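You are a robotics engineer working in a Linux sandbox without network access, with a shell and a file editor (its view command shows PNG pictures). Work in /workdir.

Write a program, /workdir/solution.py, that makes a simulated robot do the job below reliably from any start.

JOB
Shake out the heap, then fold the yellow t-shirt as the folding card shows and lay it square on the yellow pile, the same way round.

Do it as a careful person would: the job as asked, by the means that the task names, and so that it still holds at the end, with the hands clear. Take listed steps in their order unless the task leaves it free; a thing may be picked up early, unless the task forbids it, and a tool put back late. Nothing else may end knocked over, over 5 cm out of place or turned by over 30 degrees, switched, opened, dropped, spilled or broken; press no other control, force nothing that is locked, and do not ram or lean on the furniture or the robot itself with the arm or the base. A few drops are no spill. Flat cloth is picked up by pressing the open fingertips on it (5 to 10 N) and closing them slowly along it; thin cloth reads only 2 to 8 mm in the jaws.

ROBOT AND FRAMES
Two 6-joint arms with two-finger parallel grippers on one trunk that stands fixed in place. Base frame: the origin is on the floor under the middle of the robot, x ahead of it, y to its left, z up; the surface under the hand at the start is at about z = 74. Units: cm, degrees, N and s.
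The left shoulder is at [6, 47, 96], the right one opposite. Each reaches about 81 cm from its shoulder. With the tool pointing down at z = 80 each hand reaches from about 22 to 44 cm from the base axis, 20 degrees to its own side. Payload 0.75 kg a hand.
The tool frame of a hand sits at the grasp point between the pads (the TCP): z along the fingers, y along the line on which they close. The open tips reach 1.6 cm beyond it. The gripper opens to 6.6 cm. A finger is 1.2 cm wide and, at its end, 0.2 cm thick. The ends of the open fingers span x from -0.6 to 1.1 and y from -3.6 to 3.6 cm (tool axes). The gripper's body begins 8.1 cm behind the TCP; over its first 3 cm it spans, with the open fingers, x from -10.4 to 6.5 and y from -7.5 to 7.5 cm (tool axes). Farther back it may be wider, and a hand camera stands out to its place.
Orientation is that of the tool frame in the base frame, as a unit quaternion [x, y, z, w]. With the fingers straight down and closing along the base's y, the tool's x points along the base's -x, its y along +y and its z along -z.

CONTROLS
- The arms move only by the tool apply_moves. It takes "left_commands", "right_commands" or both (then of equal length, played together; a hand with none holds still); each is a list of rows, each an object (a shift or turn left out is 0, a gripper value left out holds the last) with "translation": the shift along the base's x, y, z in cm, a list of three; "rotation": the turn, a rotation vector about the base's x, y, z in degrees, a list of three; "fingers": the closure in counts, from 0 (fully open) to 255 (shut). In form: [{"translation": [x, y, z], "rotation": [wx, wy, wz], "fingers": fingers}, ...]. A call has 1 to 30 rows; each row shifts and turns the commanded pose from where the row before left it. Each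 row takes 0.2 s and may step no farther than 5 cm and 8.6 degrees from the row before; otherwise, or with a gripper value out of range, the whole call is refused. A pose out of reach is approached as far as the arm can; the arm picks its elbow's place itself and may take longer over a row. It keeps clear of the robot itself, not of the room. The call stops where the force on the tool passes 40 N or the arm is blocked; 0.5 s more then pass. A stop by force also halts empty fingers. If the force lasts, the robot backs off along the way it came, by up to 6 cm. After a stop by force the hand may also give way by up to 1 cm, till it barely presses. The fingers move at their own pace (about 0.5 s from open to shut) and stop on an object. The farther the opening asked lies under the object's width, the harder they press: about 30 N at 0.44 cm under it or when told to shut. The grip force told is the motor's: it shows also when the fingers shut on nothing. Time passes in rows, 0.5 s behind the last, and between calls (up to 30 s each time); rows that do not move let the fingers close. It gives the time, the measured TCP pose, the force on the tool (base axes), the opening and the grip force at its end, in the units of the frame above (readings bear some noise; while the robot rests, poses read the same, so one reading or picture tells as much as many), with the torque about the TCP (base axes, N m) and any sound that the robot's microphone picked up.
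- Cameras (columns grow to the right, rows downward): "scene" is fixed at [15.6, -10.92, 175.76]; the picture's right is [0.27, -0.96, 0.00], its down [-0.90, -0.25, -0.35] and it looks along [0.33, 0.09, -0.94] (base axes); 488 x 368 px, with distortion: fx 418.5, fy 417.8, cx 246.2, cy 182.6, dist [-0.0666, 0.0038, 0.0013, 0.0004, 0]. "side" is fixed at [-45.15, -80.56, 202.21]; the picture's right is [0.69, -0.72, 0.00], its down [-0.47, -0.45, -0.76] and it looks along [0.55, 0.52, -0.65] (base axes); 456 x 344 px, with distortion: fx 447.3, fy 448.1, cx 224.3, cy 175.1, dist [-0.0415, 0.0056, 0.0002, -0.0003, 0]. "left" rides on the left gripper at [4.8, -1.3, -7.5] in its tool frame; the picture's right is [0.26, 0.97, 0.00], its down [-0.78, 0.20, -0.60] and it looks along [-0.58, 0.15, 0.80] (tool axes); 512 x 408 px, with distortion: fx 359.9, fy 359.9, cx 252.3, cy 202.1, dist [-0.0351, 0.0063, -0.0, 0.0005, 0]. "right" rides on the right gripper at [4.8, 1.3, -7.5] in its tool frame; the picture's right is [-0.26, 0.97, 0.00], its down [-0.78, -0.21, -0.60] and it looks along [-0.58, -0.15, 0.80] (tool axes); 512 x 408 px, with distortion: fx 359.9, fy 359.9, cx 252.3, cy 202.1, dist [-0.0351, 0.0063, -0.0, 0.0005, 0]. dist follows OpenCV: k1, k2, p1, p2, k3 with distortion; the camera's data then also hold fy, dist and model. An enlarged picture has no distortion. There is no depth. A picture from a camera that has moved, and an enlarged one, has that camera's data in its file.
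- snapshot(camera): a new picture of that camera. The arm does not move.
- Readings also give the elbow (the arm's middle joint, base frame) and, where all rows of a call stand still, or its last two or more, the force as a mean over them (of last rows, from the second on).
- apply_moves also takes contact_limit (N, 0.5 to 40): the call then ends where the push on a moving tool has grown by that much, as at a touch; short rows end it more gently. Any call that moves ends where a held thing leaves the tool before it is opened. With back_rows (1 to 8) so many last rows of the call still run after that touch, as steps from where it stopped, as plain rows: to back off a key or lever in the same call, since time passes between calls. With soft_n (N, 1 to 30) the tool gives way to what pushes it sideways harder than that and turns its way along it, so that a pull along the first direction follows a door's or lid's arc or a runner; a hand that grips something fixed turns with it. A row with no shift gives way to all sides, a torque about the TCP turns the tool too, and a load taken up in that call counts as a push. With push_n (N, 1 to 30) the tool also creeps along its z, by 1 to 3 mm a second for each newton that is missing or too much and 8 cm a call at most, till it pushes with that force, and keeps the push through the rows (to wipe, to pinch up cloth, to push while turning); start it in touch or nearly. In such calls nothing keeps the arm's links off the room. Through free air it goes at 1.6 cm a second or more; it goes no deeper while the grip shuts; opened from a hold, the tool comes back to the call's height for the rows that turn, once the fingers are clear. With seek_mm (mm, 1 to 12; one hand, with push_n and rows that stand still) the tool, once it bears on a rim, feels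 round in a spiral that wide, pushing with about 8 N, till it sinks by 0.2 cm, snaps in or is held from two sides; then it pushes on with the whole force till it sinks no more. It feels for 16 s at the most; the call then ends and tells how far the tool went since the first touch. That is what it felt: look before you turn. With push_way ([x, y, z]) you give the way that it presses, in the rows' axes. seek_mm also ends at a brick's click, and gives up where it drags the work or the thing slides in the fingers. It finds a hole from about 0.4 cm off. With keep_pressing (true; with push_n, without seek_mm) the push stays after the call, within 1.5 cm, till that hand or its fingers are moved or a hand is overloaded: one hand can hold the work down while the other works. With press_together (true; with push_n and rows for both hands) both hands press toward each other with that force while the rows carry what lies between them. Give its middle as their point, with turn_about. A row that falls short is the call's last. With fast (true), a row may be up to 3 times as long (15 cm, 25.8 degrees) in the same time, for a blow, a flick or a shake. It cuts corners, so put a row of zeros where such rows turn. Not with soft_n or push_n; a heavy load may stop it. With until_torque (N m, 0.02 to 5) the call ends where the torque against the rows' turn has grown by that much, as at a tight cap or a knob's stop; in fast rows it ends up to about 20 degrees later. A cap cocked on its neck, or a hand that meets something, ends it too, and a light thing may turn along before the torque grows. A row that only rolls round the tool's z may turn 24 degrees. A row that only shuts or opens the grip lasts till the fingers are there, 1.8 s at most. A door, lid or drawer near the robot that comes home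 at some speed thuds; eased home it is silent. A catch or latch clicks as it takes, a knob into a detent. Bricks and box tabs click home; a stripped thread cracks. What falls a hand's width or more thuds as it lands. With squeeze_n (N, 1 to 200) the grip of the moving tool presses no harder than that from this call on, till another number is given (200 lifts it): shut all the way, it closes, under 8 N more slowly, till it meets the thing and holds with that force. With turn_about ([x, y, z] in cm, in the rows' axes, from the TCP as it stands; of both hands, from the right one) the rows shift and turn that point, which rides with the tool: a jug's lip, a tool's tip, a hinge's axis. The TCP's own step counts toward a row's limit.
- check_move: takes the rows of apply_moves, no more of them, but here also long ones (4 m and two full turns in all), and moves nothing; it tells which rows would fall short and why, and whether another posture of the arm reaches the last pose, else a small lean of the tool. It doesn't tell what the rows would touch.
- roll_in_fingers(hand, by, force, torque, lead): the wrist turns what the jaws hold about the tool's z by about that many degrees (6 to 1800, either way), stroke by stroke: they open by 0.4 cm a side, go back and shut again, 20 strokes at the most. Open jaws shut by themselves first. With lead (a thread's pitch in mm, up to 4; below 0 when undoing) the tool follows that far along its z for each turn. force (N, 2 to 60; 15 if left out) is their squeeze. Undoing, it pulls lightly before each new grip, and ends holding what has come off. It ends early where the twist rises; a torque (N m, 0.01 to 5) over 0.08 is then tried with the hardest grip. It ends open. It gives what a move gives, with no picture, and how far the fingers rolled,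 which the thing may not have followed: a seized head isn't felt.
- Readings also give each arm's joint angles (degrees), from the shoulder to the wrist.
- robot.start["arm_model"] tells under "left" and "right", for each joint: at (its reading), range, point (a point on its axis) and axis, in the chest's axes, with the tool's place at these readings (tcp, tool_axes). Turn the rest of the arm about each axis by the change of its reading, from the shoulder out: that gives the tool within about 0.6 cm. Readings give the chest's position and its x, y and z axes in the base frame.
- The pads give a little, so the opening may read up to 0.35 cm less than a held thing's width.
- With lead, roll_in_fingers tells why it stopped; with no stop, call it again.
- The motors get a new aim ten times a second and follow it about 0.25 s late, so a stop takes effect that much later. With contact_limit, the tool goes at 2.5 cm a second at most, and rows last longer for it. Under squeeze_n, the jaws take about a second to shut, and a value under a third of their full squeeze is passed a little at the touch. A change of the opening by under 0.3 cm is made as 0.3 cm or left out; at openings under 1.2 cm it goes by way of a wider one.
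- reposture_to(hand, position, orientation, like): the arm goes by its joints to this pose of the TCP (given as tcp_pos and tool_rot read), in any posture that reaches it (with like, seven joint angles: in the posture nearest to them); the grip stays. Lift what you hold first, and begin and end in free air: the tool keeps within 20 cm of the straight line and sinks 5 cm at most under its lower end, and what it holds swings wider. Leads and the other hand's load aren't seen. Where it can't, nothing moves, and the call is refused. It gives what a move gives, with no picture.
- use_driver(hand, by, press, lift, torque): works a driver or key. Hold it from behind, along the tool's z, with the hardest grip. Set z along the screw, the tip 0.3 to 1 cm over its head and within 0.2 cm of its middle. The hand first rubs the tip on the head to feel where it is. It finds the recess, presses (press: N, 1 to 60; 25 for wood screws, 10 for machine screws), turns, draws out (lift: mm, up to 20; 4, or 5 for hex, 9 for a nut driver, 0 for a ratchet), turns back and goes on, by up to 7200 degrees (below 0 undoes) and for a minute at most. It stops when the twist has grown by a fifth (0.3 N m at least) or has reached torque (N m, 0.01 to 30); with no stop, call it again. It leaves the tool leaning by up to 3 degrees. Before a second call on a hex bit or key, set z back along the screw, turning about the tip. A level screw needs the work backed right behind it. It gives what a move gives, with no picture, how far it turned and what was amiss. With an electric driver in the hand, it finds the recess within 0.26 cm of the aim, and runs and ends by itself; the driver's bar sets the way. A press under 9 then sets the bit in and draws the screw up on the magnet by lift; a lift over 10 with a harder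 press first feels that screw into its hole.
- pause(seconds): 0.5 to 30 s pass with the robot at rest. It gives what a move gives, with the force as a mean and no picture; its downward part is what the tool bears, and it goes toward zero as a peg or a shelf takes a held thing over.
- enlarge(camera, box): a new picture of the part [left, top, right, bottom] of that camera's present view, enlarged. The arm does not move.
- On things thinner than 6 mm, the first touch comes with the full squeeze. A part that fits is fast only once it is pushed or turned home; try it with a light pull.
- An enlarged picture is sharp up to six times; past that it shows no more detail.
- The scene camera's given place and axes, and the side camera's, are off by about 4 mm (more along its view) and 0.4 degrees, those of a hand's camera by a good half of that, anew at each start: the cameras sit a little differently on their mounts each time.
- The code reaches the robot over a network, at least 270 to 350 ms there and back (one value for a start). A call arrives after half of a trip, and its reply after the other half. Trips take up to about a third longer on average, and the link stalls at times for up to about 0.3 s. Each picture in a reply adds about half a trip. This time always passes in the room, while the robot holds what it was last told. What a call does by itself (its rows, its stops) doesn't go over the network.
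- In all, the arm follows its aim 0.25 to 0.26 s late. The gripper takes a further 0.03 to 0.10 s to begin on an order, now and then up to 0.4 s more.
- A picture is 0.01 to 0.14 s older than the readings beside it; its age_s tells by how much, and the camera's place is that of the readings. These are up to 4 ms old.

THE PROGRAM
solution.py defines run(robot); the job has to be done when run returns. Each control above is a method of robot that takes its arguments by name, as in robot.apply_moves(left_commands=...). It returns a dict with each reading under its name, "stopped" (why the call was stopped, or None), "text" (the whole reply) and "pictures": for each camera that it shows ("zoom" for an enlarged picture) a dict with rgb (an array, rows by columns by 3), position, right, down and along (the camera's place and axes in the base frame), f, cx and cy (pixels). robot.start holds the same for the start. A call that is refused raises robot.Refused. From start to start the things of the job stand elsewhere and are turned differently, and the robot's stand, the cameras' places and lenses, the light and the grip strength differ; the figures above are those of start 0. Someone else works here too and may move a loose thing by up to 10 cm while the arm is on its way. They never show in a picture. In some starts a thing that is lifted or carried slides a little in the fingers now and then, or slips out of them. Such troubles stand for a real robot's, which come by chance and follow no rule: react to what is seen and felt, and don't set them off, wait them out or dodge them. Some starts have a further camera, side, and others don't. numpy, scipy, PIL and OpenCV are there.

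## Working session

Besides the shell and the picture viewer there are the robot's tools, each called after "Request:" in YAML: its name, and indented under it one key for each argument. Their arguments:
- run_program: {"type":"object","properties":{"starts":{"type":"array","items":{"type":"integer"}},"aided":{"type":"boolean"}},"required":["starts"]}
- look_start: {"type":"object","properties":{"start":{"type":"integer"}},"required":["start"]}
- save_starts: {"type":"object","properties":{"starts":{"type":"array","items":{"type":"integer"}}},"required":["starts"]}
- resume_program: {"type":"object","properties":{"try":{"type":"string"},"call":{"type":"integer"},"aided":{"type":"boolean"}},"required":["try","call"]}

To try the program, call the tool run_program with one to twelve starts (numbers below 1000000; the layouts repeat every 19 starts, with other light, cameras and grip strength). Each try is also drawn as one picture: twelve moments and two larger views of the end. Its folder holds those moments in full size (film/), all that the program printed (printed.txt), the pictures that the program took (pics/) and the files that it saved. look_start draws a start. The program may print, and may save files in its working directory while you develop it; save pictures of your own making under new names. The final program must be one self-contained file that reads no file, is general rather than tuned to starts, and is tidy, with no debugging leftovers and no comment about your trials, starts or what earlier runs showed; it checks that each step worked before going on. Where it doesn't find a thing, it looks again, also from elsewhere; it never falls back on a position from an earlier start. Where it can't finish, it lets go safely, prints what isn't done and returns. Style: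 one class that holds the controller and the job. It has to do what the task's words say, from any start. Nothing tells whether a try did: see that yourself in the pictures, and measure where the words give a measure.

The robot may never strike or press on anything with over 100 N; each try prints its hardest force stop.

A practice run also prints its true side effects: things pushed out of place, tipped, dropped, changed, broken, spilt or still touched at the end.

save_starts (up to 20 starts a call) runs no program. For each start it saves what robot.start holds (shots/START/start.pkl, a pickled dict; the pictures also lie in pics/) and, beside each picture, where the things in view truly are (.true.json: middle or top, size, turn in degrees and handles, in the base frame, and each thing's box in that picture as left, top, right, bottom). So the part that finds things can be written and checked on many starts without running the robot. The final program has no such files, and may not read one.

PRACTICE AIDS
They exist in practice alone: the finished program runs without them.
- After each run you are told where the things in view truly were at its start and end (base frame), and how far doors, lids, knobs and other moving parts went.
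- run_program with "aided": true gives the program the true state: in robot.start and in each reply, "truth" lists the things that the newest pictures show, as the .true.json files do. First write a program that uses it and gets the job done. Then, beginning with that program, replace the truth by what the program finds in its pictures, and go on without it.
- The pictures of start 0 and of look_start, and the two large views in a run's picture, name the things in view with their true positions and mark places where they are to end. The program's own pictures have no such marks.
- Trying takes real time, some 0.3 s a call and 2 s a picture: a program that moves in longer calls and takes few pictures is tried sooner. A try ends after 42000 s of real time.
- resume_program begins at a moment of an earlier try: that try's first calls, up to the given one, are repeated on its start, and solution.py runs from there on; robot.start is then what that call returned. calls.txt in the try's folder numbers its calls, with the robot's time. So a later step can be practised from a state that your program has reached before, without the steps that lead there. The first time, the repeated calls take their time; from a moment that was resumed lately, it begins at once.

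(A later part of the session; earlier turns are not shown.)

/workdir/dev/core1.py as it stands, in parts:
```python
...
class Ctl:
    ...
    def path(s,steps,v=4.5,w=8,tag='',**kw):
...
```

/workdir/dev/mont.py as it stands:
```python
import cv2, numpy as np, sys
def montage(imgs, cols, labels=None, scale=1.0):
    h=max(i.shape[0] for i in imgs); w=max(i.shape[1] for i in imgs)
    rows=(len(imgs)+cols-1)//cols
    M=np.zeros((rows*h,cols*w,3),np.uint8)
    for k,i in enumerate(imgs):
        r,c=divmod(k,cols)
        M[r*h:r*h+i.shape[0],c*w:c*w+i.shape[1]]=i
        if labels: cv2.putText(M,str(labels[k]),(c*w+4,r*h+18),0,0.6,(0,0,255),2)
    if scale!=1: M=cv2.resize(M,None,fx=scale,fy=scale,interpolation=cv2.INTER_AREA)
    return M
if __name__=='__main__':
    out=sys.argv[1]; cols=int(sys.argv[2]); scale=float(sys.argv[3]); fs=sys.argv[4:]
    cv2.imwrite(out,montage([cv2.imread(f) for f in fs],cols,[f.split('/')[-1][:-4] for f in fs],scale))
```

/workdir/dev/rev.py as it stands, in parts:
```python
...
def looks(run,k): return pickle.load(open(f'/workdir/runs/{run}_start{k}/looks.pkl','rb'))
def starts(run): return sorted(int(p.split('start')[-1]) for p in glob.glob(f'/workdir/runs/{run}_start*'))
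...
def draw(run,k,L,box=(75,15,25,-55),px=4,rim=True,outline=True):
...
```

```bash
cd /workdir; for k in 1 2 3 5 6 8; do echo "######## $k"; grep -E '^==|!!|widths|ready|line|ends|push \[|match|needed|  at |down gap' runs/039_start$k/log.txt | cut -c1-170; done
```

```text
######## 1
== survey call 0 wall 0 t 0.0
== calibrate call 2 wall 4 t 2.1
== take_loose_corner call 55 wall 75 t 72.0
  widths [0.4] {'right': [0.4, 0.7]} gap 65.0
== hang_and_trail call 58 wall 230 t 79.5
  widths [0.26] {'left': [0.5, -0.3]} gap 40.5
== hang_and_drape call 64 wall 777 t 102.6
  widths [0.32] {'right': [0.5, 0.0]} gap 29.9
== spread_out call 72 wall 1313 t 125.8
== lay_face_down call 79 wall 1779 t 146.9
== turn_over call 79 wall 1779 t 146.9
  widths [0.23, 0.23] {'left': [0.3, -0.3], 'right': [0.0, -0.5]} gap 38.9
  down gap 42.8
  ready False area 1358 purple 0 misfit [0.7, 1.4, 2.8, 3.4, 4.1] [36.8, -31.8, -102.3]
== turn_over call 88 wall 2158 t 169.7
  widths [0.29, 0.23] {'left': [0.5, -0.1], 'right': [0.2, -0.3]} gap 39.8
  down gap 42.2
  line -1 [11.4, 7.1] 0.6 {}
  ready False area 1249 purple 0 misfit [0.3, 1.0, 1.4, 1.8, 9.2] [35.1, -30.8, -94.7]
== turn_over call 97 wall 2505 t 193.5
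  widths [0.32, 0.42] {'left': [0.3, -0.2], 'right': [-0.1, 0.0]} gap 41.9
  down gap 42.6
  ready False area 1271 purple 1 misfit [0.5, 1.2, 1.8, 1.9, 2.2] [37.2, -30.9, -91.6]
== turn_over call 106 wall 2983 t 224.9
  widths [0.2, 0.2] {'left': [0.3, -0.1], 'right': [0.1, 0.0]} gap 41.5
  down gap 42.7
  ready False area 1286 purple 0 misfit [0.3, 0.8, 1.6, 1.8, 2.1] [36.7, -31.9, -94.9]
== turn_over call 115 wall 3294 t 248.8
  widths [0.26, 0.23] {'left': [0.4, -0.1], 'right': [0.0, -0.3]} gap 43.0
  down gap 43.7
  ready False area 1207 purple 0 misfit [0.7, 2.3, 5.5, 10.8, 13.0] [33.0, -30.9, -103.1]
== turn_over call 124 wall 3643 t 272.4
  widths [0.21, 0.24] {'left': [0.8, -0.3], 'right': [-0.1, -0.2]} gap 42.6
  down gap 43.5
  ready False area 1137 purple 0 misfit [0.6, 1.7, 8.1, 11.5, 13.0] [33.5, -31.3, -97.6]
== turn_over call 133 wall 3993 t 296.0
  widths [0.26, 0.24] {'left': [0.4, 0.2], 'right': [-0.2, 0.0]} gap 42.3
  down gap 43.4
  ready False area 1138 purple 0 misfit [0.9, 4.6, 11.7, 12.4, 14.0] [31.2, -30.8, -100.0]
== turn_over call 142 wall 4304 t 319.8
  widths [0.23, 0.23] {'left': [0.3, 0.0], 'right': [-0.0, -0.2]} gap 39.9
  down gap 43.3
  ready False area 1190 purple 0 misfit [0.5, 1.8, 3.6, 5.1, 9.5] [33.5, -32.0, -100.5]
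!! AGAIN the shirt did not come to lie flat
== end call 152 wall 4669 t 344.0
######## 2
== survey call 0 wall 0 t 0.0
== calibrate call 2 wall 3 t 2.1
== take_loose_corner call 52 wall 72 t 69.6
  widths [0.59] {'right': [0.0, 0.5]} gap 68.3
== hang_and_trail call 55 wall 326 t 80.7
  widths [0.31] {'left': [0.3, 0.1]} gap 45.1
== hang_and_drape call 61 wall 810 t 100.0
  widths [0.31] {'right': [0.1, 0.0]} gap 29.9
== spread_out call 69 wall 1433 t 122.7
== lay_face_down call 76 wall 1926 t 143.8
== turn_over call 76 wall 1926 t 143.8
  widths [0.22, 0.22] {'left': [0.3, -0.3], 'right': [0.3, -0.6]} gap 39.4
  down gap 42.4
  ready False area 1433 purple 18 misfit [0.3, 0.6, 0.8, 0.9, 1.7] [42.3, -29.0, -86.9]
== turn_over call 85 wall 2289 t 167.1
  widths [0.2, 0.31] {'left': [0.6, 0.1], 'right': [0.2, -0.7]} gap 41.8
  down gap 42.7
  line -1 [10.6, 10.0] 0.6 {}
  ready True area 1357 purple 0 misfit [0.3, 0.5, 0.7, 0.9, 1.3] [39.9, -30.6, -90.1]
== fold_far_side call 95 wall 2572 t 189.9
  line -1 [10.6, 10.0] 0.6 {}
  widths [0.22, 0.17] {'left': [0.6, 0.3], 'right': [0.5, -0.1]} gap 35.9
  line 1 [11.2, 11.3] 0.8 {'right': [0.2, 1.7], 'left': [4.8, -34.2]}
  line 1 [9.9, 10.7] 0.6 {}
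== make_room call 104 wall 2783 t 208.8
== fold_hem call 104 wall 2783 t 208.8
  widths [0.42, 0.45] {'left': [0.5, -0.2], 'right': [-0.2, 0.0]} gap 16.2
  needed [-2.1, 30.1] height 20.0
  match [37.8, -0.5, -90.1] -> [37.8, -2.1, -88.1]
  ends [-13.0, 12.2] sides [-9.9, 10.6]
== fetch_pile call 113 wall 3061 t 231.1
  push [194.5, 15.5, -16.0, 24.0] left [66.2, 29.4, 75.1, 15.5, 4.0, 14.5]
== stack call 117 wall 3075 t 241.8
  ends [-13.3, 12.2] sides [-9.9, 10.7]
!! EXPECT a part of the shirt is out of reach
!! AGAIN a part of the shirt is out of reach
== give_up_grip call 117 wall 3075 t 241.8
== take_loose_corner call 119 wall 3078 t 246.1
  widths [0.84] {'right': [0.4, 0.2]} gap 61.3
== hang_and_trail call 122 wall 3248 t 257.1
  widths [0.34] {'left': [-0.0, -0.4]} gap 31.2
== hang_and_drape call 128 wall 3843 t 280.3
  widths [0.25] {'right': [0.3, -0.1]} gap 31.7
== hang_and_trail call 139 wall 4629 t 313.3
  widths [0.76] {'left': [0.2, -0.3]} gap 48.2
== hang_and_drape call 145 wall 5045 t 336.8
  widths [0.17] {'right': [0.2, 0.4]} gap 22.8
== spread_out call 153 wall 5382 t 359.1
== lay_face_down call 160 wall 5630 t 381.4
== turn_over call 160 wall 5630 t 381.4
  widths [0.22, 0.31] {'left': [0.7, 0.2], 'right': [-0.2, 0.3]} gap 29.7
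  down gap 32.9
  ready False area 1105 purple 26 misfit [2.0, 9.1, 11.4, 12.1, 13.9] [44.5, -34.3, -89.6]
== turn_over call 169 wall 5800 t 404.8
!! EXPECT the shirt does not lie open
!! AGAIN the shirt does not lie open
== end call 170 wall 5801 t 404.8
######## 3
== survey call 0 wall 0 t 0.0
== calibrate call 2 wall 3 t 2.1
== take_loose_corner call 50 wall 65 t 62.0
  widths [0.48] {'right': [0.3, 0.1]} gap 71.6
== hang_and_trail call 53 wall 190 t 69.4
  widths [0.2] {'left': [0.1, 0.2]} gap 44.8
== hang_and_drape call 59 wall 627 t 87.6
  widths [0.37] {'right': [0.1, 0.1]} gap 25.9
== spread_out call 67 wall 1431 t 118.3
== lay_face_down call 74 wall 1909 t 138.8
== turn_over call 74 wall 1909 t 138.8
  widths [0.27, 0.41] {'left': [0.1, -0.2], 'right': [0.2, -0.3]} gap 41.2
  down gap 43.0
  ready False area 1360 purple 9 misfit [0.8, 2.5, 3.3, 3.6, 4.3] [38.7, -28.9, -99.9]
== turn_over call 83 wall 2314 t 165.7
  widths [0.17, 0.24] {'left': [0.7, 0.0], 'right': [0.1, -0.3]} gap 38.6
  down gap 43.0
  ready False area 1207 purple 0 misfit [1.1, 3.0, 4.2, 6.4, 10.9] [33.8, -30.2, -97.8]
== turn_over call 92 wall 2624 t 189.1
  widths [0.2, 0.2] {'left': [0.1, 0.1], 'right': [0.3, -0.8]} gap 40.4
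  down gap 43.4
  ready False area 1154 purple 2 misfit [1.0, 3.4, 9.6, 11.6, 13.1] [33.2, -29.0, -97.0]
== turn_over call 101 wall 2975 t 216.4
  widths [0.2, 0.31] {'left': [0.4, -0.0], 'right': [0.1, -0.2]} gap 39.5
  down gap 43.4
  ready False area 1146 purple 0 misfit [0.9, 3.3, 8.8, 11.5, 13.3] [32.4, -30.2, -98.6]
== turn_over call 110 wall 3363 t 243.5
  widths [0.27, 0.24] {'left': [0.1, -0.0], 'right': [0.2, -0.6]} gap 40.0
  down gap 43.6
  ready False area 1160 purple 3 misfit [1.1, 5.1, 11.2, 11.9, 13.6] [31.4, -28.2, -99.1]
== turn_over call 119 wall 3729 t 266.4
  widths [0.34, 0.48] {'left': [0.1, -0.2], 'right': [0.1, 0.1]} gap 38.0
  down gap 43.2
  ready False area 1196 purple 0 misfit [0.6, 3.0, 3.8, 7.9, 12.2] [33.9, -29.5, -95.4]
== turn_over call 128 wall 4085 t 292.6
  widths [0.31, 0.24] {'left': [-0.1, -0.1], 'right': [0.1, -0.5]} gap 39.9
  down gap 43.0
  ready False area 1100 purple 1 misfit [1.4, 5.1, 11.6, 12.4, 13.8] [31.5, -29.1, -97.9]
== turn_over call 137 wall 4424 t 315.3
  widths [0.2, 0.51] {'left': [0.6, 0.1], 'right': [-0.2, 0.2]} gap 37.7
  down gap 43.2
  ready False area 1146 purple 0 misfit [0.9, 2.9, 8.5, 11.7, 13.2] [31.8, -29.8, -100.5]
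!! AGAIN the shirt did not come to lie flat
== end call 147 wall 4844 t 342.4
######## 5
== survey call 0 wall 0 t 0.0
== calibrate call 2 wall 4 t 2.1
== take_loose_corner call 48 wall 64 t 59.3
  widths [0.52] {'right': [0.5, 0.5]} gap 61.8
== hang_and_trail call 51 wall 180 t 66.0
  widths [0.36] {'left': [0.0, 0.0]} gap 43.0
== hang_and_drape call 57 wall 717 t 88.4
  widths [0.32] {'right': [0.0, 0.4]} gap 26.4
== spread_out call 65 wall 1262 t 110.7
== lay_face_down call 72 wall 1790 t 131.5
== turn_over call 72 wall 1790 t 131.5
  widths [0.32, 0.2] {'left': [0.3, -0.2], 'right': [-0.2, -0.2]} gap 32.6
  down gap 36.7
  ready False area 1261 purple 10 misfit [1.5, 3.1, 3.4, 3.9, 4.8] [39.0, -16.7, -99.1]
== turn_over call 81 wall 2185 t 154.7
  widths [0.4, 0.28] {'left': [0.3, -0.7], 'right': [-0.2, 0.2]} gap 32.6
  down gap 37.0
  ready False area 1283 purple 0 misfit [0.5, 1.6, 1.9, 2.3, 4.2] [41.7, -22.2, -91.7]
== turn_over call 90 wall 2569 t 181.8
  widths [0.16, 0.28] {'left': [0.2, -0.2], 'right': [-0.2, -0.0]} gap 39.8
  down gap 41.7
  ready False area 1166 purple 0 misfit [1.5, 3.3, 4.3, 4.9, 5.6] [38.3, -25.5, -95.9]
== turn_over call 99 wall 2925 t 208.4
  widths [0.32, 0.28] {'left': [0.5, -0.4], 'right': [-0.2, 0.0]} gap 32.5
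  down gap 36.8
  ready False area 1181 purple 0 misfit [0.3, 1.9, 2.3, 4.4, 5.9] [37.0, -21.8, -97.3]
== turn_over call 108 wall 3255 t 231.8
  widths [0.16, 0.24] {'left': [0.1, -0.3], 'right': [-0.2, 0.2]} gap 38.0
  down gap 42.0
  ready False area 1073 purple 0 misfit [2.2, 4.4, 5.8, 6.7, 7.3] [38.9, -26.1, -94.4]
== turn_over call 117 wall 3719 t 258.8
  widths [0.2, 0.24] {'left': [1.1, 0.3], 'right': [-0.3, 0.3]} gap 32.2
  down gap 36.8
  ready False area 1049 purple 0 misfit [0.5, 3.6, 4.3, 6.0, 8.0] [34.7, -22.2, -100.7]
== turn_over call 126 wall 4026 t 281.4
  widths [0.16, 0.2] {'left': [-0.0, -0.3], 'right': [-0.1, -0.2]} gap 35.0
  down gap 39.6
  ready False area 987 purple 0 misfit [3.7, 7.4, 11.8, 12.4, 13.4] [42.8, -19.9, -76.4]
== turn_over call 135 wall 4324 t 304.4
  widths [0.12, 0.4] {'left': [0.5, -0.2], 'right': [-0.3, 0.0]} gap 27.4
  widths [0.4] {'left': [0.6, -0.3]} gap 25.1
  down gap 30.1
  ready False area 913 purple 4 misfit [2.3, 7.2, 12.3, 13.3, 14.2] [37.4, -18.7, -92.6]
!! AGAIN the shirt did not come to lie flat
== end call 150 wall 4923 t 339.8
######## 6
== survey call 0 wall 0 t 0.0
== calibrate call 2 wall 3 t 2.2
== take_loose_corner call 48 wall 66 t 63.2
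  widths [0.71] {'right': [0.3, 0.3]} gap 69.9
== hang_and_trail call 51 wall 339 t 74.5
  widths [0.61] {'left': [0.1, -0.1]} gap 45.5
== hang_and_drape call 57 wall 907 t 97.8
  widths [0.41] {'right': [0.5, 0.4]} gap 29.2
== spread_out call 65 wall 1639 t 124.5
== lay_face_down call 72 wall 2145 t 145.6
== turn_over call 72 wall 2145 t 145.6
  widths [0.31, 0.24] {'left': [0.5, -0.4], 'right': [-0.3, 0.1]} gap 40.7
  down gap 42.5
  line -1 [10.1, 10.0] 0.4 {}
  ready True area 1344 purple 0 misfit [0.2, 0.6, 0.8, 1.3, 2.2] [38.6, -29.2, -90.2]
== fold_far_side call 82 wall 2528 t 169.9
  line -1 [10.1, 10.0] 0.4 {}
  widths [0.2, 0.0] {'left': [0.7, 0.0], 'right': [0.1, -0.0]} gap 36.6
  widths [0.0] {'right': [0.5, 0.0]} gap 36.6
  widths [0.2] {'right': [0.3, -0.0]} gap 36.5
  line 1 [10.1, 11.3] 0.4 {'right': [-1.8, 1.8], 'left': [5.5, -34.4]}
  line 1 [10.3, 10.4] 0.2 {}
== make_room call 101 wall 3279 t 214.2
== fold_hem call 101 wall 3279 t 214.2
  widths [0.24, 0.31] {'left': [0.6, -0.3], 'right': [-0.4, 0.5]} gap 16.5
  widths [0.54] {'left': [0.4, -0.3]} gap 16.2
  needed [-1.5, 29.4] height 20.0
  match [37.1, 0.2, -90.2] -> [37.4, -2.3, -86.2]
  ends [-12.7, 12.8] sides [-8.0, 11.3]
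== fetch_pile call 115 wall 4125 t 252.0
  push [179.0, 8.0, 0.0, 24.0] left [59.2, 25.0, 75.1, 0.0, -0.0, -1.0]
== stack call 119 wall 4136 t 261.6
  ends [-12.7, 12.8] sides [-8.2, 11.3]
  widths [0.82, 0.78] {'left': [-0.2, -0.6], 'right': [0.2, 0.2]} gap 12.5
  at hang {'left': [8.8, -13.2, 102.0], 'right': [-8.9, -13.8, 100.8]} [0.75, 0.68]
  at laid {'left': [9.1, 6.8, 82.1], 'right': [-8.4, 6.6, 82.5]} [0.68, 0.68]
== return_pile call 136 wall 4859 t 292.2
  push [-6.0, 8.0, 4.0, 0.0] left [20.1, 26.6, 75.1, 4.0, -0.4, -186.0]
!! EXPECT a hand did not get where it was sent
!! AGAIN a hand did not get where it was sent
== end call 139 wall 4865 t 299.3
######## 8
== survey call 0 wall 0 t 0.0
== calibrate call 2 wall 4 t 2.1
== take_loose_corner call 48 wall 64 t 61.8
  widths [0.58] {'right': [0.2, 0.4]} gap 67.8
== hang_and_trail call 51 wall 159 t 68.2
  widths [0.23] {'left': [0.4, -0.4]} gap 42.0
== hang_and_drape call 57 wall 636 t 87.2
  widths [0.32] {'right': [0.2, 0.0]} gap 28.4
== spread_out call 65 wall 1341 t 113.9
== lay_face_down call 72 wall 1828 t 135.0
== turn_over call 72 wall 1828 t 135.0
  widths [0.16, 0.2] {'left': [0.4, 0.0], 'right': [0.2, -0.6]} gap 41.0
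  down gap 42.1
  ready False area 1258 purple 0 misfit [1.4, 3.7, 4.7, 8.2, 12.5] [35.7, -31.1, -106.7]
== turn_over call 81 wall 2180 t 157.6
  widths [0.4, 0.2] {'left': [0.8, -0.2], 'right': [0.1, -0.1]} gap 35.9
  down gap 40.8
  ready False area 1086 purple 0 misfit [0.4, 2.4, 3.1, 4.7, 5.4] [36.6, -29.3, -87.8]
== turn_over call 90 wall 2524 t 180.5
  widths [0.27, 0.22] {'left': [0.5, -0.1], 'right': [0.1, 0.0]} gap 38.4
  down gap 42.4
  ready False area 1198 purple 0 misfit [1.3, 3.0, 4.4, 5.3, 6.2] [37.8, -30.1, -98.4]
== turn_over call 99 wall 2805 t 203.6
  widths [0.22, 0.31] {'left': [0.7, 0.0], 'right': [-0.1, -0.2]} gap 34.5
  down gap 39.8
  ready False area 1047 purple 0 misfit [1.9, 9.8, 12.7, 13.0, 14.1] [33.4, -27.6, -100.2]
== turn_over call 108 wall 3116 t 226.8
  widths [0.27, 0.32] {'left': [0.6, 0.3], 'right': [-0.2, -0.1]} gap 36.5
  down gap 42.4
  ready False area 1031 purple 0 misfit [2.0, 4.3, 5.5, 6.1, 7.0] [37.7, -27.8, -96.3]
== turn_over call 117 wall 3410 t 249.1
  widths [0.22, 0.34] {'left': [0.9, -0.1], 'right': [0.2, -0.0]} gap 28.5
  down gap 34.1
  ready False area 1259 purple 25 misfit [1.4, 6.3, 8.9, 10.7, 11.3] [40.4, -30.4, -115.3]
== turn_over call 126 wall 3813 t 272.6
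!! EXPECT the shirt does not lie open
!! AGAIN the shirt does not lie open
== end call 127 wall 3814 t 272.6
```

```bash
cd /workdir; PX=3.2 COLS=8 python dev/rev.py 039 'spread|turn_over' 1 3 5
```

```text
52
```

View /workdir/tmp/a.png

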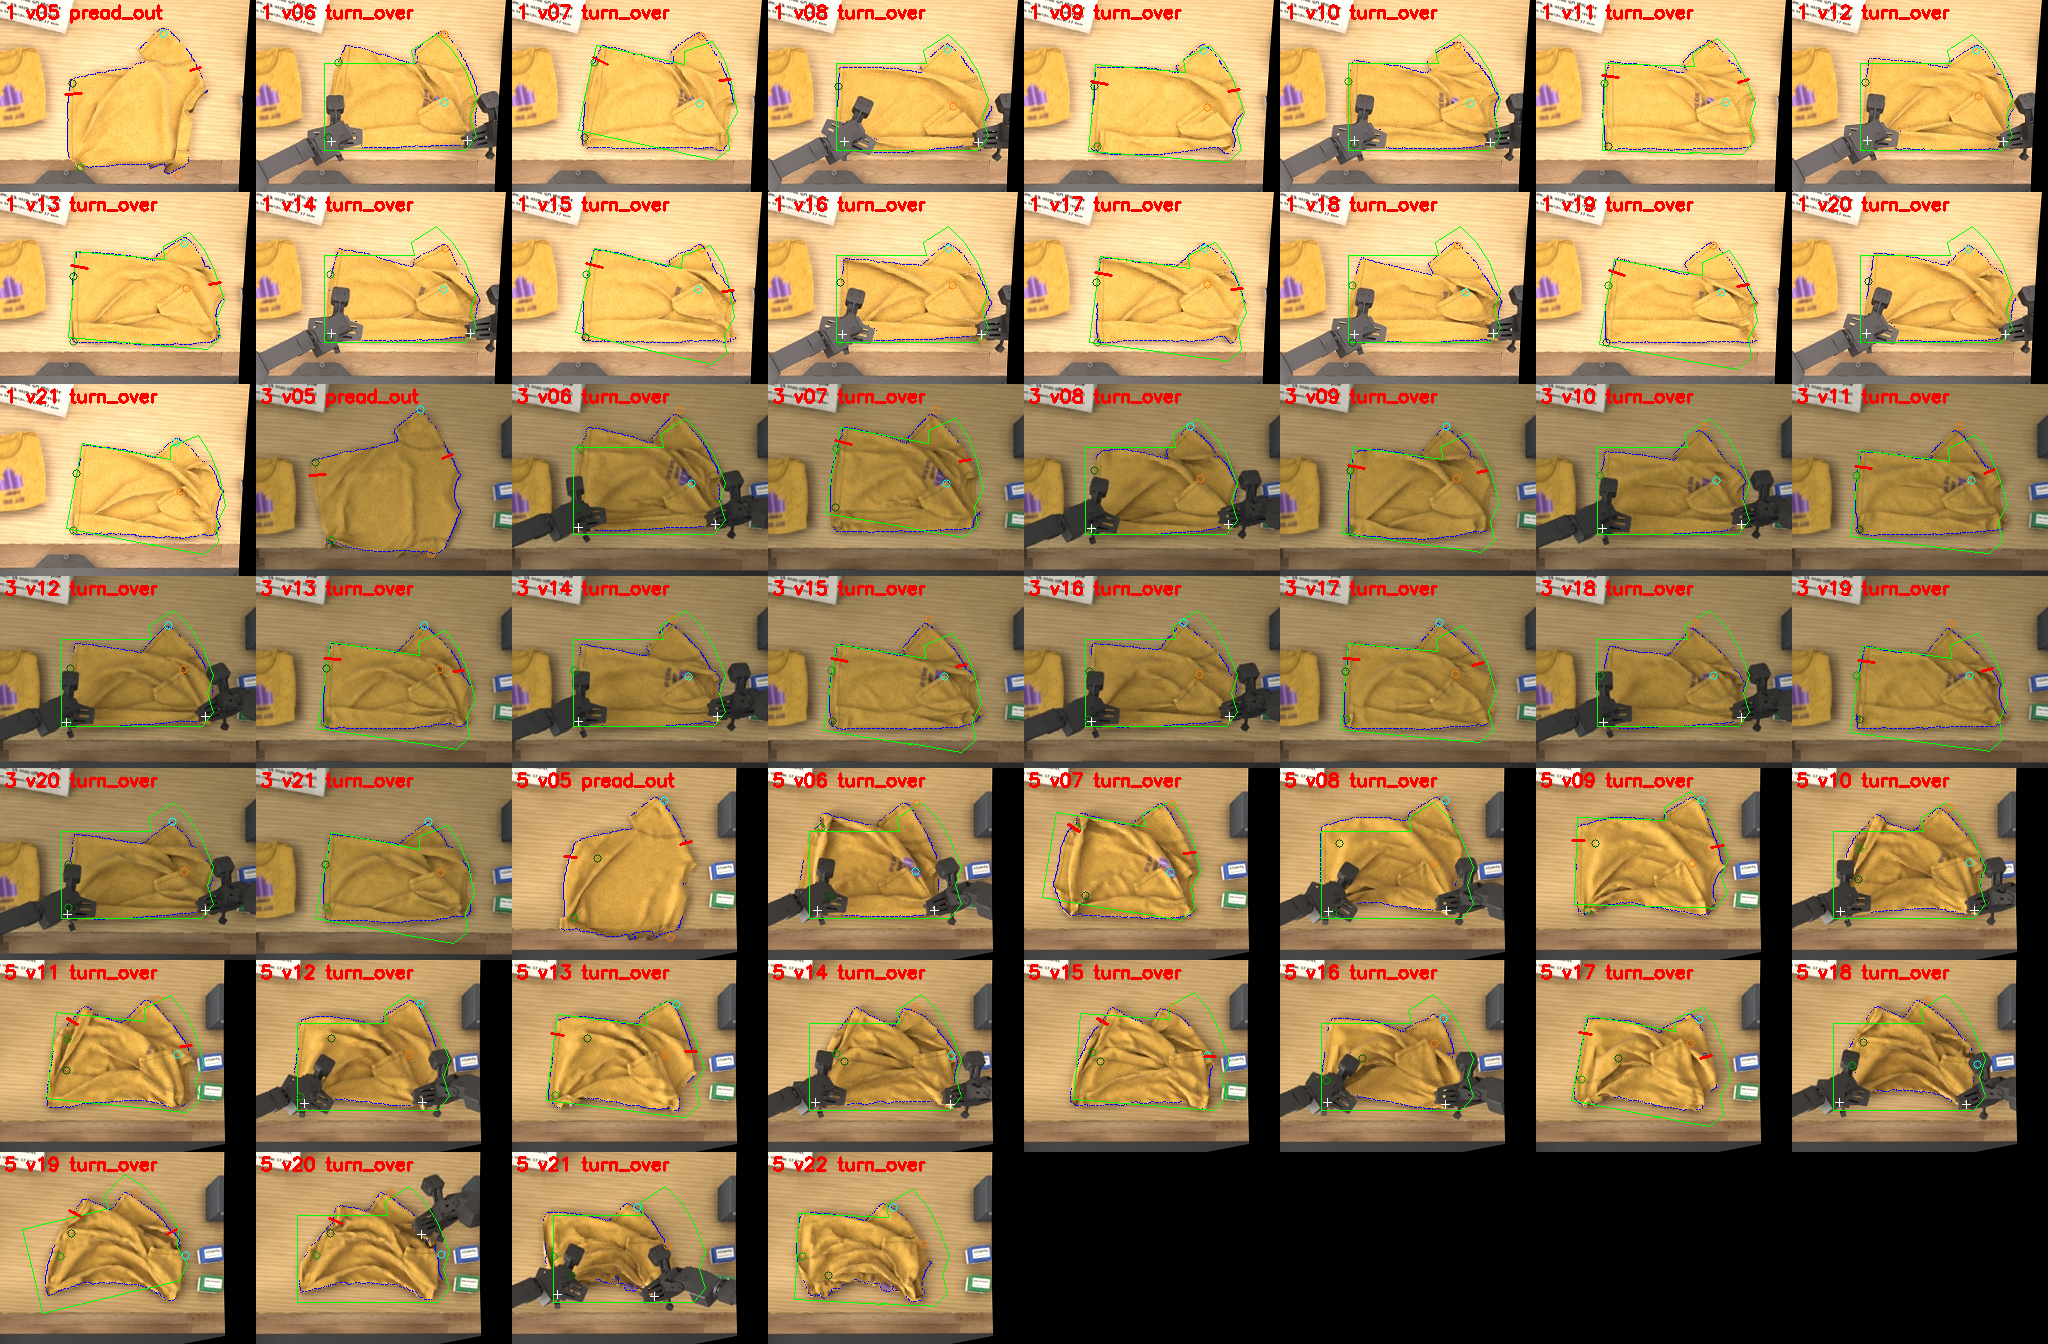

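```bash
cd /workdir; for k in 9 11 12 16 17 26; do echo "######## $k"; grep -E '^==|!!|widths|ready|line|ends|push \[|match|needed|  at |down gap' runs/039_start$k/log.txt | cut -c1-170; done
```

```text
######## 9
== survey call 0 wall 0 t 0.0
== calibrate call 2 wall 4 t 2.1
== take_loose_corner call 48 wall 62 t 58.8
  widths [0.6] {'right': [0.1, 0.3]} gap 75.6
== hang_and_trail call 51 wall 319 t 69.7
  widths [0.31] {'left': [0.2, -0.2]} gap 43.4
== hang_and_drape call 57 wall 736 t 88.3
  widths [0.31] {'right': [0.1, -0.0]} gap 28.7
== spread_out call 65 wall 1312 t 109.3
== lay_face_down call 72 wall 1832 t 130.9
== turn_over call 72 wall 1832 t 130.9
  widths [0.24, 0.22] {'left': [0.3, -0.4], 'right': [0.1, -0.3]} gap 40.5
  down gap 42.2
  line -1 [10.6, 10.4] 0.4 {}
  ready True area 1353 purple 4 misfit [0.3, 0.6, 0.9, 1.1, 1.9] [41.6, -34.6, -90.3]
== fold_far_side call 82 wall 2199 t 153.4
  line -1 [10.6, 10.4] 0.4 {}
  widths [0.0, 0.22] {'left': [1.0, 0.5], 'right': [0.2, -0.1]} gap 36.8
  widths [0.07] {'left': [0.9, 0.6]} gap 36.7
  widths [0.29] {'left': [0.6, 0.1]} gap 35.8
  line 1 [7.6, 10.3] 0.6 {'right': [0.7, 1.8], 'left': [5.2, -33.7]}
  line 1 [8.4, 10.2] 0.6 {}
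== make_room call 101 wall 2861 t 195.5
  push [79.5, 6.5, 0.0, 24.0] left [46.1, 6.7, 75.1, 0.7, 3.9, -100.5]
== fold_hem call 105 wall 2872 t 205.3
  widths [0.5, 0.43] {'left': [0.3, -0.4], 'right': [0.3, -0.2]} gap 13.6
  needed [-1.1, 33.7] height 19.3
  match [40.6, -0.9, -90.3] -> [38.8, -3.1, -88.3]
  ends [-13.9, 12.0] sides [-10.1, 10.4]
== fetch_pile call 114 wall 3350 t 232.4
  push [171.0, 8.0, 0.0, 24.0] left [63.9, 22.6, 75.1, 15.8, -2.5, -9.0]
  push [258.0, 5.0, 12.0, 24.0] left [37.2, 41.0, 75.1, -2.5, -11.7, 78.0]
== stack call 122 wall 3371 t 249.3
  ends [-13.8, 12.0] sides [-10.1, 10.4]
  widths [0.36, 0.36] {'left': [-0.4, -0.7], 'right': [-0.0, 0.4]} gap 14.6
!! EXPECT a hand did not get where it was sent
!! AGAIN a hand did not get where it was sent
== end call 130 wall 3726 t 270.4
######## 11
== survey call 0 wall 0 t 0.0
== calibrate call 2 wall 3 t 2.3
== take_loose_corner call 56 wall 74 t 67.4
  widths [0.65] {'right': [0.4, 0.5]} gap 73.4
== hang_and_trail call 59 wall 178 t 74.0
  widths [0.41] {'left': [0.4, -0.0]} gap 44.3
== hang_and_drape call 65 wall 747 t 96.7
  widths [0.34] {'right': [-0.0, -0.1]} gap 27.8
== spread_out call 73 wall 1363 t 118.7
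== lay_face_down call 80 wall 1919 t 139.8
== turn_over call 80 wall 1919 t 139.8
  widths [0.24, 0.44] {'left': [0.1, -0.5], 'right': [0.2, -0.4]} gap 39.6
  down gap 42.5
  line -1 [10.3, 9.1] 1.3 {}
  ready True area 1345 purple 3 misfit [0.2, 0.4, 0.6, 1.0, 1.9] [40.5, -30.9, -86.9]
== fold_far_side call 90 wall 2293 t 162.7
  line -1 [10.3, 9.1] 1.3 {}
  widths [0.31, 0.0] {'left': [0.3, 0.1], 'right': [0.4, -0.1]} gap 36.4
  widths [0.0] {'right': [0.0, -0.0]} gap 36.3
  widths [0.31] {'right': [0.1, -0.1]} gap 35.7
  line 1 [10.1, 12.1] 0.5 {'right': [4.7, 2.2], 'left': [5.3, -33.8]}
  line 1 [10.5, 12.0] 0.2 {}
== make_room call 109 wall 3015 t 203.5
  push [95.0, 3.5, 0.0, 24.0] left [46.4, 8.5, 75.1, -0.3, 4.0, -85.0]
== fold_hem call 113 wall 3024 t 213.0
  widths [0.54, 0.44] {'left': [0.1, -0.5], 'right': [-0.1, -0.0]} gap 16.4
  needed [-4.2, 30.9] height 18.1
  match [36.3, -0.0, -86.9] -> [35.4, -1.9, -84.9]
!! EXPECT a hand did not get where it was sent
!! AGAIN a hand did not get where it was sent
== give_up_grip call 120 wall 3303 t 234.3
== take_loose_corner call 122 wall 3306 t 237.8
  widths [0.75] {'right': [0.5, -0.0]} gap 62.9
== hang_and_trail call 125 wall 3552 t 248.7
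  widths [0.24] {'left': [-0.0, -0.2]} gap 30.5
== hang_and_drape call 131 wall 3935 t 267.4
  widths [0.2] {'right': [0.1, -0.4]} gap 34.9
== hang_and_trail call 142 wall 4569 t 295.6
  widths [0.51] {'left': [-0.4, -0.1]} gap 50.3
== hang_and_drape call 148 wall 4975 t 318.0
  widths [0.41] {'right': [0.3, -0.2]} gap 28.2
== spread_out call 156 wall 5277 t 343.6
== lay_face_down call 163 wall 5482 t 364.1
== turn_over call 163 wall 5482 t 364.1
  widths [0.31, 0.2] {'left': [1.0, -0.1], 'right': [-0.2, 0.2]} gap 31.0
  down gap 37.4
  ready False area 1189 purple 0 misfit [1.0, 6.1, 8.2, 9.2, 10.1] [45.7, -33.6, -83.8]
== turn_over call 172 wall 5667 t 386.5
!! EXPECT the shirt does not lie open
!! AGAIN the shirt does not lie open
== end call 173 wall 5668 t 386.5
######## 12
== survey call 0 wall 0 t 0.0
== calibrate call 2 wall 4 t 2.3
== take_loose_corner call 48 wall 63 t 58.7
  widths [0.49] {'left': [0.1, -0.1]} gap 95.3
  widths [0.43] {'right': [0.5, 0.4]} gap 68.5
== hang_and_trail call 57 wall 452 t 84.4
  widths [0.29] {'left': [0.1, -0.1]} gap 41.3
== hang_and_drape call 63 wall 875 t 102.3
  widths [0.29] {'right': [0.4, 0.1]} gap 31.3
== spread_out call 71 wall 1469 t 124.7
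== lay_face_down call 78 wall 2044 t 149.7
== turn_over call 78 wall 2044 t 149.7
  widths [0.27, 0.4] {'left': [0.3, -0.0], 'right': [0.1, -0.2]} gap 39.6
  down gap 42.0
  line -1 [9.8, 11.3] 0.4 {}
  ready True area 1341 purple 4 misfit [0.4, 0.8, 0.9, 1.2, 1.9] [40.9, -21.1, -87.4]
== fold_far_side call 88 wall 2389 t 172.3
  line -1 [9.8, 11.3] 0.4 {}
  widths [0.21, 0.21] {'left': [0.5, 0.1], 'right': [0.4, -0.1]} gap 35.6
  line 1 [10.5, 9.9] 1.9 {'right': [-2.6, 1.2], 'left': [6.5, -34.6]}
  line 1 [10.8, 9.3] 0.6 {}
== make_room call 97 wall 2588 t 190.4
== fold_hem call 97 wall 2588 t 190.4
  widths [0.46, 0.38] {'left': [0.3, 0.0], 'right': [-0.2, 0.5]} gap 16.4
  needed [-2.4, 20.6] height 18.3
  match [38.5, -0.5, -87.4] -> [39.4, -2.4, -83.4]
  ends [-12.8, 12.3] sides [-10.8, 10.8]
== fetch_pile call 106 wall 3036 t 215.2
  push [266.5, 15.5, 0.0, 24.0] left [39.6, 52.9, 75.1, -0.7, -12.0, 86.5]
== stack call 110 wall 3048 t 224.5
  ends [-12.7, 12.3] sides [-10.9, 10.8]
!! EXPECT a part of the shirt is out of reach
!! AGAIN a part of the shirt is out of reach
== give_up_grip call 110 wall 3048 t 224.5
== take_loose_corner call 112 wall 3050 t 228.6
  widths [0.24] {'right': [0.5, 0.2]} gap 62.7
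== hang_and_trail call 115 wall 3250 t 239.5
  widths [0.39] {'left': [0.1, -0.3]} gap 32.9
== hang_and_drape call 121 wall 3708 t 261.5
  widths [0.38] {'right': [0.1, 0.1]} gap 34.8
== spread_out call 129 wall 4129 t 283.7
== lay_face_down call 136 wall 4471 t 304.0
== turn_over call 136 wall 4471 t 304.0
!! EXPECT the shirt does not lie open
!! AGAIN the shirt does not lie open
== end call 137 wall 4472 t 304.0
######## 16
== survey call 0 wall 0 t 0.0
== calibrate call 2 wall 3 t 2.0
== take_loose_corner call 48 wall 66 t 62.5
  widths [0.75] {'left': [-0.0, -0.2]} gap 93.9
  widths [0.46] {'right': [0.2, -0.1]} gap 68.4
== hang_and_trail call 57 wall 609 t 90.5
  widths [0.51] {'left': [0.3, -0.2]} gap 41.6
== hang_and_drape call 63 wall 1187 t 113.2
  widths [0.3] {'right': [0.4, 0.2]} gap 31.6
== spread_out call 71 wall 1908 t 140.0
== lay_face_down call 78 wall 2333 t 160.8
== turn_over call 78 wall 2333 t 160.8
  widths [0.32, 0.22] {'left': [0.3, -0.0], 'right': [0.0, -0.1]} gap 42.2
  down gap 42.3
  line -1 [10.3, 11.5] 0.3 {}
  ready True area 1397 purple 3 misfit [0.2, 0.8, 1.0, 1.2, 2.0] [41.0, -26.2, -86.9]
== fold_far_side call 88 wall 2625 t 183.3
  line -1 [10.3, 11.5] 0.3 {}
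  widths [0.25, 0.22] {'left': [0.7, 0.1], 'right': [0.6, 0.1]} gap 36.1
  line 1 [10.4, 9.7] 0.6 {'left': [5.4, -33.4], 'right': [-3.2, 2.3]}
  line 1 [10.1, 9.4] 0.5 {}
== make_room call 97 wall 2830 t 201.8
== fold_hem call 97 wall 2830 t 201.8
  widths [0.48, 0.45] {'left': [0.5, -0.3], 'right': [0.3, 0.2]} gap 15.7
  needed [-2.7, 26.5] height 19.9
  match [38.3, 0.3, -86.9] -> [38.6, -1.0, -84.9]
  ends [-11.8, 12.6] sides [-10.8, 10.1]
== fetch_pile call 106 wall 3153 t 222.5
  push [273.5, 9.5, -4.0, 24.0] left [44.9, 45.1, 75.1, 0.7, -12.0, 93.5]
  push [174.0, 6.5, 4.0, 24.0] left [60.3, 22.7, 75.1, 8.0, -0.8, -6.0]
== stack call 114 wall 3173 t 240.7
  ends [-11.7, 12.6] sides [-10.8, 10.1]
  widths [0.82, 0.76] {'left': [0.1, -0.7], 'right': [0.5, -0.0]} gap 14.8
  at hang {'left': [9.3, -12.2, 101.2], 'right': [-9.7, -12.0, 99.2]} [0.75, 0.69]
  at laid {'left': [9.2, 7.0, 81.9], 'right': [-10.0, 6.5, 82.0]} [0.75, 0.69]
== return_pile call 131 wall 3989 t 271.7
  push [-6.5, 6.5, 0.0, 0.0] left [23.1, 26.1, 75.1, 4.0, -0.5, -186.5]
  push [83.5, 8.0, 8.0, 0.0] left [45.4, 10.4, 75.1, 1.4, 11.9, -96.5]
== end call 142 wall 4135 t 294.2
######## 17
== survey call 0 wall 0 t 0.0
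== calibrate call 2 wall 3 t 2.0
== take_loose_corner call 52 wall 65 t 61.7
  widths [0.5] {'right': [0.1, 0.5]} gap 66.2
== hang_and_trail call 55 wall 193 t 69.1
  widths [0.29] {'left': [0.2, 0.1]} gap 45.8
== hang_and_drape call 61 wall 613 t 87.5
  widths [0.43] {'right': [0.2, -0.1]} gap 30.0
== spread_out call 69 wall 1231 t 113.3
== lay_face_down call 76 wall 1808 t 134.3
== turn_over call 76 wall 1808 t 134.3
  widths [0.32, 0.4] {'left': [0.2, -0.4], 'right': [0.2, -0.2]} gap 39.5
  down gap 42.3
  line -1 [10.3, 9.4] 0.8 {}
  ready True area 1349 purple 0 misfit [0.2, 0.5, 0.7, 0.9, 1.8] [39.4, -29.1, -91.4]
== fold_far_side call 86 wall 2267 t 156.6
  line -1 [10.3, 9.4] 0.8 {}
  widths [0.29, 0.18] {'left': [0.7, 0.2], 'right': [-0.0, -0.1]} gap 36.5
  line 1 [8.3, 12.0] 0.4 {'left': [4.7, -34.3], 'right': [1.2, 1.9]}
  line 1 [8.9, 11.3] 0.6 {}
== make_room call 95 wall 2501 t 174.7
== fold_hem call 95 wall 2501 t 174.7
  widths [0.36, 0.36] {'left': [-0.1, -0.7], 'right': [0.1, 0.1]} gap 14.8
  needed [-2.2, 28.7] height 20.7
  match [37.2, -0.4, -91.4] -> [37.5, -1.1, -91.4]
  ends [-12.4, 12.4] sides [-9.0, 11.7]
== fetch_pile call 104 wall 2825 t 194.8
  push [255.5, 12.5, 12.0, 24.0] left [39.6, 49.2, 75.1, -3.0, -11.6, 75.5]
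== stack call 108 wall 2835 t 203.8
  ends [-12.3, 12.4] sides [-9.0, 11.7]
  widths [0.76, 0.79] {'left': [-0.1, -0.4], 'right': [0.4, 0.0]} gap 14.9
  at hang {'left': [9.1, -12.7, 101.0], 'right': [-9.9, -12.3, 99.2]} [0.68, 0.72]
  at laid {'left': [9.3, 6.6, 81.9], 'right': [-9.9, 6.2, 82.2]} [0.68, 0.72]
== return_pile call 125 wall 3530 t 232.7
  push [83.5, 12.5, 0.0, 0.0] left [35.7, 10.8, 75.1, 1.4, 11.9, -96.5]
== end call 132 wall 3650 t 244.1
######## 26
== survey call 0 wall 0 t 0.0
== calibrate call 2 wall 4 t 2.4
== take_loose_corner call 52 wall 66 t 64.0
  widths [0.53] {'left': [-0.1, -0.0]} gap 92.4
  widths [0.46] {'right': [0.2, 0.1]} gap 71.0
== hang_and_trail call 61 wall 472 t 88.8
  widths [0.37] {'left': [0.0, -0.2]} gap 44.3
== hang_and_drape call 67 wall 885 t 106.3
  widths [0.46] {'right': [0.2, 0.1]} gap 23.7
== spread_out call 75 wall 1719 t 132.5
== lay_face_down call 82 wall 2184 t 153.1
== turn_over call 82 wall 2184 t 153.1
!! EXPECT the shirt does not lie open
!! AGAIN the shirt does not lie open
== give_up_grip call 82 wall 2184 t 153.1
== take_loose_corner call 84 wall 2187 t 157.1
  widths [0.32] {'left': [-0.0, -0.1]} gap 83.0
  widths [0.62] {'right': [0.5, 0.5]} gap 70.2
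== hang_and_trail call 93 wall 2582 t 184.3
  widths [0.57] {'left': [-0.0, -0.7]} gap 34.3
== hang_and_drape call 99 wall 3001 t 206.3
  widths [0.25] {'right': [-0.2, -0.8]} gap 16.3
== spread_out call 107 wall 3608 t 232.8
!! EXPECT a hand did not get where it was sent
!! AGAIN a hand did not get where it was sent
== end call 109 wall 3699 t 236.5
```

```bash
cd /workdir; cat > tmp/t1.py <<'E'
import sys; sys.path.insert(0,'/workdir/dev')
from rev import *
ims=[];lab=[]
for k in starts('039'):
    Ls=looks('039',k); i=[j for j,L in enumerate(Ls) if 'spread' in L['name']][0]
    for L in (Ls[i],Ls[min(i+2,len(Ls)-1)]):
        ims.append(draw('039',k,L,box=(75,17,20,-55),px=5.3,outline=False)); lab.append(f"{k} {L['name'][:3]}")
cv2.imwrite('/workdir/tmp/a.png',montage(ims,6,lab,1))
E
python tmp/t1.py
```

```text
(no output)
```

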